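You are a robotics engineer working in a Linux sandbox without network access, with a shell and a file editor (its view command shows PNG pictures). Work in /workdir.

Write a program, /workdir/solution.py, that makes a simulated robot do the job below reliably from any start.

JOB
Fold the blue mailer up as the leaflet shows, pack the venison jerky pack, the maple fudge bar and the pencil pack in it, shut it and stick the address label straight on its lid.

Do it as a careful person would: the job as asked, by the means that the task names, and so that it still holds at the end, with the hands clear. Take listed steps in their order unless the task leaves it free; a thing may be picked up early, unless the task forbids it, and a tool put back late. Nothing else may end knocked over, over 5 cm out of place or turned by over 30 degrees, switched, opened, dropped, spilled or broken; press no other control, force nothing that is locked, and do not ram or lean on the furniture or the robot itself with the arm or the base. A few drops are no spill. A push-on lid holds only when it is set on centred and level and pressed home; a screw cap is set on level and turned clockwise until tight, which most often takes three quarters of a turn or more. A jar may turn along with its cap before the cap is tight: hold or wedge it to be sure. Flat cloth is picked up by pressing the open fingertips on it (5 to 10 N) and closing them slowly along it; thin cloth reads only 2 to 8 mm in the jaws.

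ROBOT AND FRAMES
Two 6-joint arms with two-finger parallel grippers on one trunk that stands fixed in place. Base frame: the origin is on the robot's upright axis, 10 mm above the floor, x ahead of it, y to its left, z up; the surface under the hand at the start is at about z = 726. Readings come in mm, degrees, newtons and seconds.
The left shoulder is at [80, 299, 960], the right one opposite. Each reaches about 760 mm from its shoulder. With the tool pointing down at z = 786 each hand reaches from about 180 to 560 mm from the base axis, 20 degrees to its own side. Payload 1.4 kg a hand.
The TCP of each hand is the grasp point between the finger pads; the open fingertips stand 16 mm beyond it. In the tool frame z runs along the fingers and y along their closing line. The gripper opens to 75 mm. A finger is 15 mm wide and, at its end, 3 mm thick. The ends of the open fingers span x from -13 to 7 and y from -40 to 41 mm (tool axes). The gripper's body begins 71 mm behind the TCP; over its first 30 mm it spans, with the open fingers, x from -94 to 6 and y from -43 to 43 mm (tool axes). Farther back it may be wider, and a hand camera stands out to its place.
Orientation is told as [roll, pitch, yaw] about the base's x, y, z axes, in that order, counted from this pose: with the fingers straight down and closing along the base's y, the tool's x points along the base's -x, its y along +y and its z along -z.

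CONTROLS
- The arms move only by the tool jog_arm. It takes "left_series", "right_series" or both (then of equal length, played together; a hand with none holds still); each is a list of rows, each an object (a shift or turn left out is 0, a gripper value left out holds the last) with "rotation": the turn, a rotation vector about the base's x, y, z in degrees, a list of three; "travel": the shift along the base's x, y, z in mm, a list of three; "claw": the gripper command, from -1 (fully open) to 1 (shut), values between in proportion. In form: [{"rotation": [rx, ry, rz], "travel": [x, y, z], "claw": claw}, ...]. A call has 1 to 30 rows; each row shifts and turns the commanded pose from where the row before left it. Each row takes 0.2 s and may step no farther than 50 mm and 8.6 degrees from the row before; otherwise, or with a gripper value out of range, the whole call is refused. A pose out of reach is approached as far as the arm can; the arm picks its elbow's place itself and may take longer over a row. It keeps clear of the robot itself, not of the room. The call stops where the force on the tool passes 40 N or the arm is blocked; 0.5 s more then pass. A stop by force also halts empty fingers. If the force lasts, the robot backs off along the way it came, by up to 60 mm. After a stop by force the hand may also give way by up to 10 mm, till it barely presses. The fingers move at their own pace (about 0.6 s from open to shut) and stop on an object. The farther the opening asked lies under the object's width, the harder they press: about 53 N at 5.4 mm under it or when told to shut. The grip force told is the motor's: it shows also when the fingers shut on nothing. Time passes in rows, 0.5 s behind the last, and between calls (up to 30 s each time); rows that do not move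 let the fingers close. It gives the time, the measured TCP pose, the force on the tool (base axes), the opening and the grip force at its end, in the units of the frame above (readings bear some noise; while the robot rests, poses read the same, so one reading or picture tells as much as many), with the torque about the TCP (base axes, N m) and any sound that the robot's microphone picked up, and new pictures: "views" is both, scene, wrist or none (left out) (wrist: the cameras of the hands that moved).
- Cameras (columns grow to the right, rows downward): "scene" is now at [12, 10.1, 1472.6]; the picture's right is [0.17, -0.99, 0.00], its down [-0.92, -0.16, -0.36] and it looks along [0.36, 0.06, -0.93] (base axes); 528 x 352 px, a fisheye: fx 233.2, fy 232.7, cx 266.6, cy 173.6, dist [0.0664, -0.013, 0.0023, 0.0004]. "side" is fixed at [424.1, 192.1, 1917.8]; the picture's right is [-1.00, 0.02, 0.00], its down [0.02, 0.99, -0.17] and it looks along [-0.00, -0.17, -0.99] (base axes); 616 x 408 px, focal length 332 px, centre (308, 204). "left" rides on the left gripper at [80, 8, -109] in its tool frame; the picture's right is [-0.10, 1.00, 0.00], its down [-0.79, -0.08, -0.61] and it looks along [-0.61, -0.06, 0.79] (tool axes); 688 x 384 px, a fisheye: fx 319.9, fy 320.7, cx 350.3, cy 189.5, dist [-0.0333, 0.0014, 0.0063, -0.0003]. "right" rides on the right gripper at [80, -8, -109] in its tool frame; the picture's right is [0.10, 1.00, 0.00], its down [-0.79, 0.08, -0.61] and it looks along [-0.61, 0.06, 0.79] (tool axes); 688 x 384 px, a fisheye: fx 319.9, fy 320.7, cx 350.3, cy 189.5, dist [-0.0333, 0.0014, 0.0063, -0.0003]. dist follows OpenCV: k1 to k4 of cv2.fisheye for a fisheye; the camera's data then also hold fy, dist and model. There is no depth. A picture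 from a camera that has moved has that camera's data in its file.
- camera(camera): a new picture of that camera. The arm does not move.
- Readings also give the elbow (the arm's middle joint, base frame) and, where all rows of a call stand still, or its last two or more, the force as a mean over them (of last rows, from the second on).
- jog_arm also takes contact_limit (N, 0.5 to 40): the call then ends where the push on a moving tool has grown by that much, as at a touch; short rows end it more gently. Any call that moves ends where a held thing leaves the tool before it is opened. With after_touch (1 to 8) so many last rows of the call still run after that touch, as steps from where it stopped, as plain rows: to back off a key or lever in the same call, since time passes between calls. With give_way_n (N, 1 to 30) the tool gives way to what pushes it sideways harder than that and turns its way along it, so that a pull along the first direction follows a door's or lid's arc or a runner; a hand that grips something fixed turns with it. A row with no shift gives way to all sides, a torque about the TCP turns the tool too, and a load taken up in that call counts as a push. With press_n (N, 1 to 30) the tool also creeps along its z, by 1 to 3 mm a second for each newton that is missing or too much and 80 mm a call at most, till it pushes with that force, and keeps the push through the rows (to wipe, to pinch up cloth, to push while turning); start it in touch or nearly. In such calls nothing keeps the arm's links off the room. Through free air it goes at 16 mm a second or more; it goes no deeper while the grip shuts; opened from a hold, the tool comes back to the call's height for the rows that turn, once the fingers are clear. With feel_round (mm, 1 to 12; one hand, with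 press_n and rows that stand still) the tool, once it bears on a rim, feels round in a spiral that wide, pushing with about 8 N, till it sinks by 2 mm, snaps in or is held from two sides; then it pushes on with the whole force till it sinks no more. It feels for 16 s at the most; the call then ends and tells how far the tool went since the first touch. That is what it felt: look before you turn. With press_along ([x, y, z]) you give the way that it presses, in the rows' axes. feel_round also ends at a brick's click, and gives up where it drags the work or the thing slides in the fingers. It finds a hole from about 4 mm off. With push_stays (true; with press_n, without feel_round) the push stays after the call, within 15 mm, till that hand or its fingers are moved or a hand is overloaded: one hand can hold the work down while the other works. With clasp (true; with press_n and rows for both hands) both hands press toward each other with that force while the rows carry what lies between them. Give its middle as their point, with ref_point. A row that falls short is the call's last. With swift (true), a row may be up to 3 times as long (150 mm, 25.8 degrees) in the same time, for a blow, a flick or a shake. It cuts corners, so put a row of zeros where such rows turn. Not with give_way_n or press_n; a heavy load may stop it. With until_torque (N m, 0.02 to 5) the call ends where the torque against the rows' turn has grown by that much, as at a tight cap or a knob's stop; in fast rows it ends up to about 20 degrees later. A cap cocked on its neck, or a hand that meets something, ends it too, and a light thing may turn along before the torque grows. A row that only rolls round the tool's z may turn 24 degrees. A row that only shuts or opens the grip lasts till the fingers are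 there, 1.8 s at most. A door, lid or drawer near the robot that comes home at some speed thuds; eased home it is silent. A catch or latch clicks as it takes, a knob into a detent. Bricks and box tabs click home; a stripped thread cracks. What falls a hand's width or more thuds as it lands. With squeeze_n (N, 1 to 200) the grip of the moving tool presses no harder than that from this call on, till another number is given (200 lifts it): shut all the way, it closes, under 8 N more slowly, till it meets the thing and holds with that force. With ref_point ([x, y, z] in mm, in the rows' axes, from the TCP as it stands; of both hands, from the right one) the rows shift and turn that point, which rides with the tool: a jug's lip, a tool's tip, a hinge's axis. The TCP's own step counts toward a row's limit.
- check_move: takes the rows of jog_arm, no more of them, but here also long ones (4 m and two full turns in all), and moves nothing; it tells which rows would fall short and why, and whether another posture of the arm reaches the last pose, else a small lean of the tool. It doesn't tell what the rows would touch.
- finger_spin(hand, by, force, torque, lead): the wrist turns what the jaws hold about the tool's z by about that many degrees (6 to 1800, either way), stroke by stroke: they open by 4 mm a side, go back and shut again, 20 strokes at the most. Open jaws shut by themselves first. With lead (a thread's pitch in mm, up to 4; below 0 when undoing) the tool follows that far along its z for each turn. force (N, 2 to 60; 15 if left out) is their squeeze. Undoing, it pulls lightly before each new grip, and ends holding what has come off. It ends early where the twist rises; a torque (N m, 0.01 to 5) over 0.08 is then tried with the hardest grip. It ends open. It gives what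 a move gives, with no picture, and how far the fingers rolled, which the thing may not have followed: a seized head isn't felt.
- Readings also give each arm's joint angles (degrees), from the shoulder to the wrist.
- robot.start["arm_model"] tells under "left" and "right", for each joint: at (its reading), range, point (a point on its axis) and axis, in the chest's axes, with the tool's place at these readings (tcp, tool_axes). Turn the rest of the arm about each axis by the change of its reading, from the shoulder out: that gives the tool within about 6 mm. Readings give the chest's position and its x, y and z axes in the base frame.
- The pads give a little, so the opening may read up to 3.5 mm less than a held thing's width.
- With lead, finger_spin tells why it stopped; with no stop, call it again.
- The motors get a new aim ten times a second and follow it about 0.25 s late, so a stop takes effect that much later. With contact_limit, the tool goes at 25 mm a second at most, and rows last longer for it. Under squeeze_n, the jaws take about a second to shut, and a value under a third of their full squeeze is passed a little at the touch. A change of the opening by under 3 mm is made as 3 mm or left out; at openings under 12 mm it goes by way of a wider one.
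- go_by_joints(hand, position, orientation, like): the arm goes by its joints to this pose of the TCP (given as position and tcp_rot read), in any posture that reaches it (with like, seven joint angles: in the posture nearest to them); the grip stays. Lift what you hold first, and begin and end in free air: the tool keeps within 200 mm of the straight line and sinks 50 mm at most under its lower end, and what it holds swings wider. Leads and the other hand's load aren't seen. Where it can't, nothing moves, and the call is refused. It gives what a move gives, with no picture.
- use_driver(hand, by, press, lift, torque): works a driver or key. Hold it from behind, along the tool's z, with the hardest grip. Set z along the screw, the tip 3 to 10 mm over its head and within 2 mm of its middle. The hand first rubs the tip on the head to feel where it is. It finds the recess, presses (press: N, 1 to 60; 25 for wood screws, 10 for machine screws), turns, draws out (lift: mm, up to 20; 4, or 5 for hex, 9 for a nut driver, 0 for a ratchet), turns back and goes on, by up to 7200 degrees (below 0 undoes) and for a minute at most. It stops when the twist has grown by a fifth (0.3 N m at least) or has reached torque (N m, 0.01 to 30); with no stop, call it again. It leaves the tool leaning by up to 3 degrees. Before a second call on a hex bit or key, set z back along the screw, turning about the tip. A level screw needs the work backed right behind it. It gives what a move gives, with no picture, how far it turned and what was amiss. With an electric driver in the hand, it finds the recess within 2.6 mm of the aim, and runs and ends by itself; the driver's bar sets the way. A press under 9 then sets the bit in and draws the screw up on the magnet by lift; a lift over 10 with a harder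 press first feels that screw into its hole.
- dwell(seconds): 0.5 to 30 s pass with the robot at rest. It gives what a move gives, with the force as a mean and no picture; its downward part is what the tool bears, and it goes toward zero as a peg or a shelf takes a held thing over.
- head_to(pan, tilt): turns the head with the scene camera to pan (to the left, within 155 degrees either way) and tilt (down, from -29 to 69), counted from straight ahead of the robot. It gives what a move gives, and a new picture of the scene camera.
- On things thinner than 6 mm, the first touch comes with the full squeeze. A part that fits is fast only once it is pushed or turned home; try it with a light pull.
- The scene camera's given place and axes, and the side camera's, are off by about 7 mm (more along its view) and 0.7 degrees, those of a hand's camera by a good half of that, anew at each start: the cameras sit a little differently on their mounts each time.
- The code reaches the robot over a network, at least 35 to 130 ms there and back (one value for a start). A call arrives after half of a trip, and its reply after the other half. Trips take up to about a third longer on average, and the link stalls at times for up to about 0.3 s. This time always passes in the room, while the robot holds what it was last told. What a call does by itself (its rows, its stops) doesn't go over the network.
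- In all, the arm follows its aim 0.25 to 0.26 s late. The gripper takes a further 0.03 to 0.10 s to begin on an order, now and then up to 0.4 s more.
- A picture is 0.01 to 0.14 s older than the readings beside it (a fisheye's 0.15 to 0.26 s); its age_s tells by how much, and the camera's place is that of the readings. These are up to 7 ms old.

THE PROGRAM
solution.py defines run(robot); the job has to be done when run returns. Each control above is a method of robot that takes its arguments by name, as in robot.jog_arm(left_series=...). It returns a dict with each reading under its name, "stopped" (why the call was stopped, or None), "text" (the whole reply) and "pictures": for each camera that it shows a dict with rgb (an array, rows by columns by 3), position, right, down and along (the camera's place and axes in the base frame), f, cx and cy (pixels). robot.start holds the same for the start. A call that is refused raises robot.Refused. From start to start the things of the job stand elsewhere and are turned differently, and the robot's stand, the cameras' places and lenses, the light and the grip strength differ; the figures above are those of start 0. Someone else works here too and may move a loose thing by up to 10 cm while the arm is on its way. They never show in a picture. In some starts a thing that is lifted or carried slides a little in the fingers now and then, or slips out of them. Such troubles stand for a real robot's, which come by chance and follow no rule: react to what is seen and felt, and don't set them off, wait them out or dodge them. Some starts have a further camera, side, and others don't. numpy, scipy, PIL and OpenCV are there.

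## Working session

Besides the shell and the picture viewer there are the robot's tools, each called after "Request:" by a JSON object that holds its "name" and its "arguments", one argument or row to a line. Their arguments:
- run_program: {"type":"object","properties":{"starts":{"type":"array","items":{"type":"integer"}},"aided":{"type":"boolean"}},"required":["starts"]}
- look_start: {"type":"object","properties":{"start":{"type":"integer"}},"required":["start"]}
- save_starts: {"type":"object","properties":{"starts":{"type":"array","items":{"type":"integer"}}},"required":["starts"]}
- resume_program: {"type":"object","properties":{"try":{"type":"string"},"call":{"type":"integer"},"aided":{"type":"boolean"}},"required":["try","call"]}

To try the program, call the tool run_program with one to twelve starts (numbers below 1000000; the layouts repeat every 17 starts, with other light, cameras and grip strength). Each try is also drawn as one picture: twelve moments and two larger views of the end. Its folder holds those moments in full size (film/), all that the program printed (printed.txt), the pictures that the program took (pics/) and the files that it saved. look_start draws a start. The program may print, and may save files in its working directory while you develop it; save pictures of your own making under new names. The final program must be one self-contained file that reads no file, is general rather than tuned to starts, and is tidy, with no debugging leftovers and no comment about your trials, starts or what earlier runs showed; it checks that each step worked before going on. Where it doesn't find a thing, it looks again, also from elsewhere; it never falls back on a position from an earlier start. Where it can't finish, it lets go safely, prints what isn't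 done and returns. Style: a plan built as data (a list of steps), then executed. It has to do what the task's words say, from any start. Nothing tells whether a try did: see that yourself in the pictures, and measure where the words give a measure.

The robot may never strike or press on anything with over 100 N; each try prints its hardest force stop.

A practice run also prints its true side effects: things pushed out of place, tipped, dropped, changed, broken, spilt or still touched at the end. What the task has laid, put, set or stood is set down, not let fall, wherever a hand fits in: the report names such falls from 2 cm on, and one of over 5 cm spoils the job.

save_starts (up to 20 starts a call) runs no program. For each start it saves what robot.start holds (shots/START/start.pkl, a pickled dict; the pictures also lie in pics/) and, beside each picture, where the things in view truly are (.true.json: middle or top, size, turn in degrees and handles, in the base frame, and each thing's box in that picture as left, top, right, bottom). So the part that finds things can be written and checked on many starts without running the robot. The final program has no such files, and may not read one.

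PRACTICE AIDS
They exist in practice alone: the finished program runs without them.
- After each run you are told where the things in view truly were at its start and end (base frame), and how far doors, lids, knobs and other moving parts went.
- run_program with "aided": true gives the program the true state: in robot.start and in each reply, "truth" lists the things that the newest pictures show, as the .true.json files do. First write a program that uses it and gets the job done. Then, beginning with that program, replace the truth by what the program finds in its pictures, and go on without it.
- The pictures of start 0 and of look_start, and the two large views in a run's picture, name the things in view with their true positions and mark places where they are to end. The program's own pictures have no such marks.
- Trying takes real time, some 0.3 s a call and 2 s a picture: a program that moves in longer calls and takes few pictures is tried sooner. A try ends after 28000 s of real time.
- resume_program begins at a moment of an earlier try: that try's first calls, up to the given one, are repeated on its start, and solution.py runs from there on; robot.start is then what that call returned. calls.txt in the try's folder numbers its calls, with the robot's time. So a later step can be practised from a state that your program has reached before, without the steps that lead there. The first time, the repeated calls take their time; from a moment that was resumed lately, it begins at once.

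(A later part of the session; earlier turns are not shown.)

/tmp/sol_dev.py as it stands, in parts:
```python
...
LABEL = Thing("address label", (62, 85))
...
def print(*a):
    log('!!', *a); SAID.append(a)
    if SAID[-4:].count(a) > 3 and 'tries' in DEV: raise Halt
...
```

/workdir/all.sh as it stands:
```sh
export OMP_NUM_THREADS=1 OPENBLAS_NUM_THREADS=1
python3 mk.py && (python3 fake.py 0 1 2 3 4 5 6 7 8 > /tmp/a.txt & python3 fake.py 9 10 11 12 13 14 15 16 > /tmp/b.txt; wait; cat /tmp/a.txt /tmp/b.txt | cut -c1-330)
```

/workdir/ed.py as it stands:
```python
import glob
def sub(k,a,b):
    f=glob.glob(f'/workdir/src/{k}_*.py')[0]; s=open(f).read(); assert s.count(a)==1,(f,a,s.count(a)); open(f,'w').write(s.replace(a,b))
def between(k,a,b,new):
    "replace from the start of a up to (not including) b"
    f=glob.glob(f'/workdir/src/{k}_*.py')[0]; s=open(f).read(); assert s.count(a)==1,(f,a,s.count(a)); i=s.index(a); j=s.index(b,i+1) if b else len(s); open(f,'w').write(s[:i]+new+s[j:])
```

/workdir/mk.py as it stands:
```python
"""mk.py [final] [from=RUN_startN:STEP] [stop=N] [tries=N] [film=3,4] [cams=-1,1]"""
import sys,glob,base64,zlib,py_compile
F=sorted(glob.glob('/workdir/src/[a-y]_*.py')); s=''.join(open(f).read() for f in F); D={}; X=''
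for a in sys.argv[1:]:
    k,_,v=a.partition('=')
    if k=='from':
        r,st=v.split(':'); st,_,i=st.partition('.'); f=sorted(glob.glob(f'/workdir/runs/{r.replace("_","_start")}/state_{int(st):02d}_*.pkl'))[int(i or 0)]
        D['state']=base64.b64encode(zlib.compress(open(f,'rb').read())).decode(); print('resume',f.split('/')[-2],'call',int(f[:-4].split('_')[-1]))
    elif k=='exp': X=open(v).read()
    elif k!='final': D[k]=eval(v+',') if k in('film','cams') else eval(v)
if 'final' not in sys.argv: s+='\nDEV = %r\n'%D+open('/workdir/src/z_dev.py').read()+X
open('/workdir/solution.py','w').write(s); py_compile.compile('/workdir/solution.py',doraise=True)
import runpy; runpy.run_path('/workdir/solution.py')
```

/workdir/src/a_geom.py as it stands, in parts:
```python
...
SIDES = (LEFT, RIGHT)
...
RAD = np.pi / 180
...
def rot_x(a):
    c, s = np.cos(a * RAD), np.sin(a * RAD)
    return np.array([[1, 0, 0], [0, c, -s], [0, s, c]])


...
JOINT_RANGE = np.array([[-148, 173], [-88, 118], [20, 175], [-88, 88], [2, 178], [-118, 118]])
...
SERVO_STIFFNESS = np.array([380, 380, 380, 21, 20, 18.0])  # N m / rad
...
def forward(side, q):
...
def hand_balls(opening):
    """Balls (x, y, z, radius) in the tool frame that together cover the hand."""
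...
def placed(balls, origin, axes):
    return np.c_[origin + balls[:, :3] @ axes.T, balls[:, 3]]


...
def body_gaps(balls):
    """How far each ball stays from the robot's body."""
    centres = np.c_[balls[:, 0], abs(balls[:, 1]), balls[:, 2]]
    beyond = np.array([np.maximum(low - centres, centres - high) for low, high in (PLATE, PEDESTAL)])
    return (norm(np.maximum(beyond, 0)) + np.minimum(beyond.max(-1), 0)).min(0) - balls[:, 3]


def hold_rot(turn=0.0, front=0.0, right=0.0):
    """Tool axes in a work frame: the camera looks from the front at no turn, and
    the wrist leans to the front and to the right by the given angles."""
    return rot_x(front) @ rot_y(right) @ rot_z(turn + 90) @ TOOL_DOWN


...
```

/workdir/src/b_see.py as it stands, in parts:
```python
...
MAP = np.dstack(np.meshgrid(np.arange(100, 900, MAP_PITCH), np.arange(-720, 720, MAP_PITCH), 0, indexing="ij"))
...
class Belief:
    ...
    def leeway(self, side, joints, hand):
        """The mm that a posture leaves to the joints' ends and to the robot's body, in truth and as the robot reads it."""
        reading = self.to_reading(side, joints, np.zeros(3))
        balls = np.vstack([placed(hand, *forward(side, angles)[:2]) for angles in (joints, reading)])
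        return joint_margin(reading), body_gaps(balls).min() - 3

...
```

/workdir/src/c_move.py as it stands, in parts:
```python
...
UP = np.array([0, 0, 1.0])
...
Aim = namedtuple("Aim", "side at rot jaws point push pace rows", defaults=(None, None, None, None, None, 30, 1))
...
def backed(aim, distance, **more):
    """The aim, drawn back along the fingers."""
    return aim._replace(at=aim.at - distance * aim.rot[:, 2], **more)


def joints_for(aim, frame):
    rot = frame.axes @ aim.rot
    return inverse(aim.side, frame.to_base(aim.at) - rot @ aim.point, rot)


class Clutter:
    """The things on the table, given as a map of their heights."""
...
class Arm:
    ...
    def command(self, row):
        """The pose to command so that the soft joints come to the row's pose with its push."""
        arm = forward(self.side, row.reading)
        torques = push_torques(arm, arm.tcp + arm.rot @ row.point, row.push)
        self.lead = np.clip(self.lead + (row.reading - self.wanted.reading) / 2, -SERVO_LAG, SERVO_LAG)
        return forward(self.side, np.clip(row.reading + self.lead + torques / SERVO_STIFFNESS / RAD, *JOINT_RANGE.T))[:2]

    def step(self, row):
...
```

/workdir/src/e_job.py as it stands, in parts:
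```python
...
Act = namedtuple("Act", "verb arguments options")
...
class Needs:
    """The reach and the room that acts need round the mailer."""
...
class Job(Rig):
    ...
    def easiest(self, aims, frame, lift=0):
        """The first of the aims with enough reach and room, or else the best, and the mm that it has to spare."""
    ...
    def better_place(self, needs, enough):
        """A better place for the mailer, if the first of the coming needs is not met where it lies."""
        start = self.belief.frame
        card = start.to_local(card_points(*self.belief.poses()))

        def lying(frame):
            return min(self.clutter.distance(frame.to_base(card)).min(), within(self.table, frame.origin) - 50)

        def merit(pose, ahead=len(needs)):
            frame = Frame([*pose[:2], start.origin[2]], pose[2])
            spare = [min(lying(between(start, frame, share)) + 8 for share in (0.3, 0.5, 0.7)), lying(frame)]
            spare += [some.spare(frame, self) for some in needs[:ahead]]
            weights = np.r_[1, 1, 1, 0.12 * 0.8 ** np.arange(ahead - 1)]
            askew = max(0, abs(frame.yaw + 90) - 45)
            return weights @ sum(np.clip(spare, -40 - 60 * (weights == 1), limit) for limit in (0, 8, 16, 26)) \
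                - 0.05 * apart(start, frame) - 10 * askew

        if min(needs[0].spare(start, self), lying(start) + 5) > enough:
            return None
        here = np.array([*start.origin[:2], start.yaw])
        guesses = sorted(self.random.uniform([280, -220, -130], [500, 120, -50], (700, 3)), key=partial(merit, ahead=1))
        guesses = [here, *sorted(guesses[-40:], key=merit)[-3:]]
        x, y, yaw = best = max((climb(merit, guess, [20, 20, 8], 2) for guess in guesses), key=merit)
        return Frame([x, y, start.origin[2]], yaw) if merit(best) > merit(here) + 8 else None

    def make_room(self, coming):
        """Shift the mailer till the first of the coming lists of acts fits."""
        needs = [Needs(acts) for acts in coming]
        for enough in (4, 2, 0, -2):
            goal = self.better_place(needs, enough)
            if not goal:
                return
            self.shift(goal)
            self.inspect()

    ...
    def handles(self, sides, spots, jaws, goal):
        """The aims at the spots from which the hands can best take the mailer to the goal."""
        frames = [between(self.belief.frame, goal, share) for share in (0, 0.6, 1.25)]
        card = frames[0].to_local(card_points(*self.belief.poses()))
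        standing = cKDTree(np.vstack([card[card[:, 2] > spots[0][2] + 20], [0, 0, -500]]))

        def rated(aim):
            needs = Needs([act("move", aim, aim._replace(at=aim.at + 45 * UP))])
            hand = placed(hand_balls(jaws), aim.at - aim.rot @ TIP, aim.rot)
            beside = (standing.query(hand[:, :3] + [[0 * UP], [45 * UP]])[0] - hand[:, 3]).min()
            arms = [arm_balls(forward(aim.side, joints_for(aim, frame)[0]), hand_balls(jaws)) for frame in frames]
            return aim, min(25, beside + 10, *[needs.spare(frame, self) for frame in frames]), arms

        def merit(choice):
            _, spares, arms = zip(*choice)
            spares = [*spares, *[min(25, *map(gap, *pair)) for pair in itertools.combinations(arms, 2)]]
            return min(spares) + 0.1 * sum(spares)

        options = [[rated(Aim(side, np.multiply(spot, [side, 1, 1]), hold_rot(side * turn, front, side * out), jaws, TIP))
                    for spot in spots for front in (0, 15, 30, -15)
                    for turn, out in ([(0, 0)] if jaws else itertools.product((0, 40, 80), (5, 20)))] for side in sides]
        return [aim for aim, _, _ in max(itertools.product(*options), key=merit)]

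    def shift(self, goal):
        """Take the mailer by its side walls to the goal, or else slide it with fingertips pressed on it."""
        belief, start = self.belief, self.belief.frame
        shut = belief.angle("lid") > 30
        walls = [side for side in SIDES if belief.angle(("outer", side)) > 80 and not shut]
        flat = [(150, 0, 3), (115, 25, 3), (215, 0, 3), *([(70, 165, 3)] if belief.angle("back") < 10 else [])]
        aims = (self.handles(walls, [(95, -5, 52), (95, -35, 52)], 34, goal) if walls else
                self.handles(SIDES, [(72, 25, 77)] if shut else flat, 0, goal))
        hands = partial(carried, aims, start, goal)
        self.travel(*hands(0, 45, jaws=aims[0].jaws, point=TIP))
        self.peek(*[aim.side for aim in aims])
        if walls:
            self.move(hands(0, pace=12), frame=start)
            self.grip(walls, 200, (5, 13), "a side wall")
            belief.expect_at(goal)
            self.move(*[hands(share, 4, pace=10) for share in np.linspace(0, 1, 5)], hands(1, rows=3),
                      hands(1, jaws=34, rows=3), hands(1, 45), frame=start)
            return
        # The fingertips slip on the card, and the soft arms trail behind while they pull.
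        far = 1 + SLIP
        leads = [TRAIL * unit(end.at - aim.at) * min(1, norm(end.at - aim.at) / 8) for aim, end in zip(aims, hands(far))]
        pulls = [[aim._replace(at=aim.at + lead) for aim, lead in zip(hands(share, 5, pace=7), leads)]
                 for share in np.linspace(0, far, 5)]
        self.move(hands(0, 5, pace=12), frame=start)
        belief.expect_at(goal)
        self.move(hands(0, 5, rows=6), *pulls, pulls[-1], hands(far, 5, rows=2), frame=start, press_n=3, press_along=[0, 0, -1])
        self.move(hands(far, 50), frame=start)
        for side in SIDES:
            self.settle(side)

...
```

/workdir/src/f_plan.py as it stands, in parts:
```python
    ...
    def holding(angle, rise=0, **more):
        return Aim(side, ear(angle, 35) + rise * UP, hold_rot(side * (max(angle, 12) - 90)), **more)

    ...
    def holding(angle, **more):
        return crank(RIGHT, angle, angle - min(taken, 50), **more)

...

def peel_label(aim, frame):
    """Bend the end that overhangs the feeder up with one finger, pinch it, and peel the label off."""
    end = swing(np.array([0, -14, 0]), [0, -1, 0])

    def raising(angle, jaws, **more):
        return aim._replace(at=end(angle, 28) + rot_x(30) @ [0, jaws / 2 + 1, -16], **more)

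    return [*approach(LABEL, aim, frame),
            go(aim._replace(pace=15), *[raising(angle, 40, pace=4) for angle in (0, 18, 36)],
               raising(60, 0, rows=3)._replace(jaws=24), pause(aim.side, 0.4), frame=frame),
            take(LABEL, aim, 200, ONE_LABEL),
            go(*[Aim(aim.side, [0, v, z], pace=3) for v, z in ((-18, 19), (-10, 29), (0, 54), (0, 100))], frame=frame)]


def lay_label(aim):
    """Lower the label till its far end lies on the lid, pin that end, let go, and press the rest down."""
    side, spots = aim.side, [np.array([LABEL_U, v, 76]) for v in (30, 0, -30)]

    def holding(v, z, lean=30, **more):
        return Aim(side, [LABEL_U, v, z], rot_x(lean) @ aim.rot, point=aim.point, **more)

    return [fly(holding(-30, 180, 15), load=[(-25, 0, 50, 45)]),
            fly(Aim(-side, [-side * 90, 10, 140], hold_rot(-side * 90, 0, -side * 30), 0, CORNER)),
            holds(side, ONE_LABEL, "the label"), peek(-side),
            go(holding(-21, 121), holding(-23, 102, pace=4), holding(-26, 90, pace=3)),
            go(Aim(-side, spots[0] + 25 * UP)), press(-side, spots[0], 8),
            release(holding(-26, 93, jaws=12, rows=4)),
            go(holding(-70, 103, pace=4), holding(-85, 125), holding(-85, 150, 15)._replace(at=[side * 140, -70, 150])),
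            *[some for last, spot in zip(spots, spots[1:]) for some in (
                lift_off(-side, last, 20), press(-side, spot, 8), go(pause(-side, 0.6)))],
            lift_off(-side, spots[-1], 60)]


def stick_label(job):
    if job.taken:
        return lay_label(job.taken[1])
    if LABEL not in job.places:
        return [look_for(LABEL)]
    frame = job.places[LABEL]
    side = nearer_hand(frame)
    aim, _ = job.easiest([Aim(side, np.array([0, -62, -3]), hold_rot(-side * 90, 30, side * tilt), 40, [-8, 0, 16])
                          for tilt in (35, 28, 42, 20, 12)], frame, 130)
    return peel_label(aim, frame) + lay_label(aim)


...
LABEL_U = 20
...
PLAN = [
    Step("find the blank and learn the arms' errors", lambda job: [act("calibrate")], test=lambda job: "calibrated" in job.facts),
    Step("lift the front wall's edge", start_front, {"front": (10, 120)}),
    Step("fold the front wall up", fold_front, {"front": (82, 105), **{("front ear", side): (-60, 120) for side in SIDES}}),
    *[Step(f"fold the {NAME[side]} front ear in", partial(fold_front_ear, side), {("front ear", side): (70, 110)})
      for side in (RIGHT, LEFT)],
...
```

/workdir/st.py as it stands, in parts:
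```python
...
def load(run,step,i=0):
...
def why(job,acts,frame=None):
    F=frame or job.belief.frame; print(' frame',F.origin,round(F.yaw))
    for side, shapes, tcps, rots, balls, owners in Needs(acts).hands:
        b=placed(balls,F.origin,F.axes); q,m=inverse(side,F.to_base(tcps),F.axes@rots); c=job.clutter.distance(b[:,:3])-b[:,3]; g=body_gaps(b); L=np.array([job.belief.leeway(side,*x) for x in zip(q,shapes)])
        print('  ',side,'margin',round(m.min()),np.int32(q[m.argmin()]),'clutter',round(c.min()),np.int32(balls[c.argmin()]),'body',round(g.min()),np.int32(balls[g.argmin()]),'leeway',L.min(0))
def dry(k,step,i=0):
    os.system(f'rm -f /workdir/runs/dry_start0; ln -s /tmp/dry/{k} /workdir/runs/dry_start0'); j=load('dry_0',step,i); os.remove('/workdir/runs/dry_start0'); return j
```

```bash
cd /workdir && cat > /tmp/e1.py <<'E'
from ed import *
sub('c','''        """The pose to command so that the soft joints come to the row's pose with its push."""''','''        """The pose to command so that the soft joints come to the row's pose with its push, or as near as they may."""''')
sub('c','''        return forward(self.side, np.clip(row.reading + self.lead + torques / SERVO_STIFFNESS / RAD, *JOINT_RANGE.T))[:2]
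''','''        joints = np.clip(row.reading + self.lead + torques / SERVO_STIFFNESS / RAD, *JOINT_RANGE.T)
        tcp, rot = forward(self.side, joints)[:2]
        for _ in range(10):
            if body_gaps(placed(hand_balls(round(row.jaws)), tcp, rot)).min() > 3:
                break
            tcp[0] += 1.5
        return tcp, rot
''')
sub('e','self.random.uniform([280, -220, -130], [500, 120, -50], (700, 3))','self.random.uniform([280, -220, -135], [480, 120, -45], (900, 3))')
sub('e','''        return [aim for aim, _, _ in max(itertools.product(*options), key=merit)]
''','''        aims, spares, _ = zip(*max(itertools.product(*options), key=merit))
        return aims, min(spares)
''')
sub('e','''from which the hands can best take the mailer to the goal."""''','''from which the hands can best take the mailer to the goal, and the mm that they have to spare."""''')
sub('e','''        aims = (self.handles(walls, [(95, -5, 52), (95, -35, 52)], 34, goal) if walls else
                self.handles(SIDES, [(72, 25, 77)] if shut else flat, 0, goal))
''','''        for goal in [between(start, goal, share) for share in (1, 0.6, 0.35)]:
            aims, spare = (self.handles(walls, [(95, -5, 52), (95, -35, 52)], 34, goal) if walls else
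                           self.handles(SIDES, [(72, 25, 77)] if shut else flat, 0, goal))
            if spare > -3:
                break
''')
sub('e','for enough in (4, 2, 0, -2):','for enough in (4, 2, 0, -2, -6):')
sub('e','flat = [(150, 0, 3), (115, 25, 3), (215, 0, 3),','flat = [(150, 0, 3), (115, 25, 3), (215, 0, 3), (60, 0, 3),')
E
PYTHONPATH=. python3 /tmp/e1.py; bash all.sh | grep -v "Not done" | uniq | sed -E 's/ calls.*cpu//; s/ <(9|11) 1[0-9]>//g' | grep -E '^12|!|<'; grep -E '!!' /tmp/dry/*/log.txt | grep -v END | head; cat > v_.py <<'E'
from st import *
for r in ('078_17','078_19','078_25','078_30','078_31','078_33'):
    j=load(r,21); e=j.easiest
    def f(aims,*a):
        print(r,[round(e([x],*a)[1]) for x in aims]); return e(aims,*a)
    j.easiest=f; acts=PLAN[21].acts(j); F=j.places[LABEL]
    why(j,[Act(a.verb,a.arguments,{}) for a in acts if 'frame' in a.options],F)
for k in range(17):
    j=dry(k,21); acts=PLAN[21].acts(j); F=j.places[LABEL]; j.clutter=Clutter(np.zeros(MAP.shape[:2]),0); print(k,'%.0f'%Needs([Act(a.verb,a.arguments,{}) for a in acts if 'frame' in a.options]).spare(F,j),end='; ')
E
python3 v_.py | sed -E 's/\.[0-9]?//g; s/ +/ /g; s/clutter.*body/body/' | grep -v frame
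```

```text
12 50  1:(323,-133,-47) 2:(293,-123,-57) [2! 2 13] 3:(291,-127,-80) 4:(290,-125,-103) 9:(358,-157,-90H) 11:(411,-80,-101) 21:(412,-79,-65) <21 18>
/tmp/dry/0/log.txt:!! Not done: click the left wall's two tabs home
/tmp/dry/1/log.txt:!! Not done: click the left wall's two tabs home
/tmp/dry/10/log.txt:!! Not done: click the left wall's two tabs home
/tmp/dry/11/log.txt:!! Not done: click the left wall's two tabs home
/tmp/dry/12/log.txt:!! Not done: click the left wall's two tabs home
/tmp/dry/13/log.txt:!! Not done: click the left wall's two tabs home
/tmp/dry/14/log.txt:!! Not done: click the left wall's two tabs home
/tmp/dry/15/log.txt:!! Not done: click the left wall's two tabs home
/tmp/dry/16/log.txt:!! Not done: click the left wall's two tabs home
/tmp/dry/2/log.txt:!! Not done: click the left wall's two tabs home
078_17 [-9, -12, 0, -10, -12]
 1 margin 20 [-77 31 110 78 57 -7] body 3 [ 73 -124 48 20] leeway [14 0]
078_19 [12, 12, 12, 12, 12]
 1 margin 40 [-66 30 100 68 48 15] body 105 [ 72 -147 82 12] leeway [ 35 102 ]
078_25 [12, 12, 12, 12, 12]
 1 margin 64 [-38 20 142 -8 51 80] body 83 [ 139 -129 114 50] leeway [65 80]
078_30 [12, 12, 12, 12, 12]
 1 margin 49 [-64 29 99 63 46 26] body 135 [ 72 -147 82 12] leeway [ 52 123 ]
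078_31 [10, 12, -7, 12, 12]
 1 margin 30 [-75 23 106 72 55 2] body 54 [ 29 -124 43 12] leeway [26 51]
078_33 [12, 12, 12, 12, 12]
 1 margin 49 [-74 14 124 63 49 12] body 34 [ 85 -142 74 12] leeway [48 27 ]
0 -5; 1 13; 2 45; 3 15; 4 12; 5 16; 6 8; 7 22; 8 63; 9 71; 10 44; 11 34; 12 23; 13 50; 14 13; 15 29; 16 30; 
```

```bash
cd /workdir && cat > /tmp/e1.py <<'E'
from ed import *
sub('f','''def peel_label(aim, frame):''','''def slant(aim):
    """The angle between the fingers' closing line and the level."""
    return np.arcsin(abs(aim.rot[2, 1])) / RAD


def peel_label(aim, frame):''')
sub('f','''end(angle, 28) + rot_x(30) @''','''end(angle, 28) + rot_x(slant(aim)) @''')
sub('f','''[raising(angle, 40, pace=4) for angle in (0, 18, 36)],
               raising(60, 0, rows=3)._replace(jaws=24),''','''[raising(angle, aim.jaws, pace=4) for angle in (0, 18, 36)],
               raising(90 - slant(aim), 0, rows=3)._replace(jaws=24),''')
sub('f','''    def holding(v, z, lean=30, **more):
        return Aim(side, [LABEL_U, v, z], rot_x(lean) @ aim.rot,''','''    def holding(v, z, lean=60, **more):
        return Aim(side, [LABEL_U, v, z], rot_x(lean - slant(aim)) @ aim.rot,''')
sub('f','holding(-30, 180, 15)','holding(-30, 180, 45)'); sub('f','holding(-85, 150, 15)','holding(-85, 150, 45)')
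sub('f','''    aim, _ = job.easiest([Aim(side, np.array([0, -62, -3]), hold_rot(-side * 90, 30, side * tilt), 40, [-8, 0, 16])
                          for tilt in (35, 28, 42, 20, 12)], frame, 130)''','''    aim, _ = job.easiest([Aim(side, np.array([0, -62, -3]), hold_rot(-side * 90, lean, side * tilt), jaws, [-8, 0, 16])
                          for lean, jaws in ((30, 40), (22, 54)) for tilt in (35, 28, 42, 20, 12)], frame, 130)''')
E
PYTHONPATH=. python3 /tmp/e1.py; python3 mk.py; cat > v_.py <<'E'
from st import *
for r in ('078_17',):
    j=load(r,21); e=j.easiest
    def f(aims,F,lift):
        print(r,[round(e([x],F,lift)[1]) for x in aims])
        for a in aims[::2]: print([(round(m),*np.int32(j.belief.leeway(1,q,hand_balls(a.jaws))).tolist()) for p in (a.at,a.at+lift*UP,backed(a,120).at,backed(a,60).at) for q,m in [joints_for(a._replace(at=p),F)]])
        return e(aims,F,lift)
    j.easiest=f; acts=PLAN[21].acts(j); F=j.places[LABEL]
E
python3 v_.py | sed 's/, /,/g'
```

```text
078_17 [-9,-12,0,-10,-12,-2,-2,4,0,-1]
[(75,75,-8),(34,31,71),(31,26,12),(63,58,-1)]
[(84,79,0),(24,20,69),(20,14,16),(50,44,3)]
[(32,33,-11),(63,62,49),(54,52,19),(46,46,-8)]
[(67,68,-2),(38,35,68),(38,33,25),(70,66,4)]
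[(54,55,0),(48,44,60),(46,42,30),(69,69,5)]
```

```bash
cd /workdir && cat > /tmp/e1.py <<'E'
from ed import *
between('f','def slant(aim):','def peel_label','')
sub('f','rot_x(slant(aim)) @','rot_x(30) @')
sub('f','raising(90 - slant(aim), 0','raising(60, 0')
sub('f','lean=60, **more','lean=30, **more'); sub('f','rot_x(lean - slant(aim))','rot_x(lean)')
sub('f','holding(-30, 180, 45)','holding(-30, 180, 15)'); sub('f','holding(-85, 150, 45)','holding(-85, 150, 15)')
sub('f','''np.array([0, -62, -3]), hold_rot(-side * 90, lean, side * tilt), jaws, [-8, 0, 16])
                          for lean, jaws in ((30, 40), (22, 54)) for tilt''','''np.array([0, -50, -2]), hold_rot(-side * 90, 30, side * tilt), 40, [-8, 0, 16])
                          for tilt''')
E
PYTHONPATH=. python3 /tmp/e1.py; python3 mk.py tries=4
```

```text
(no output)
```

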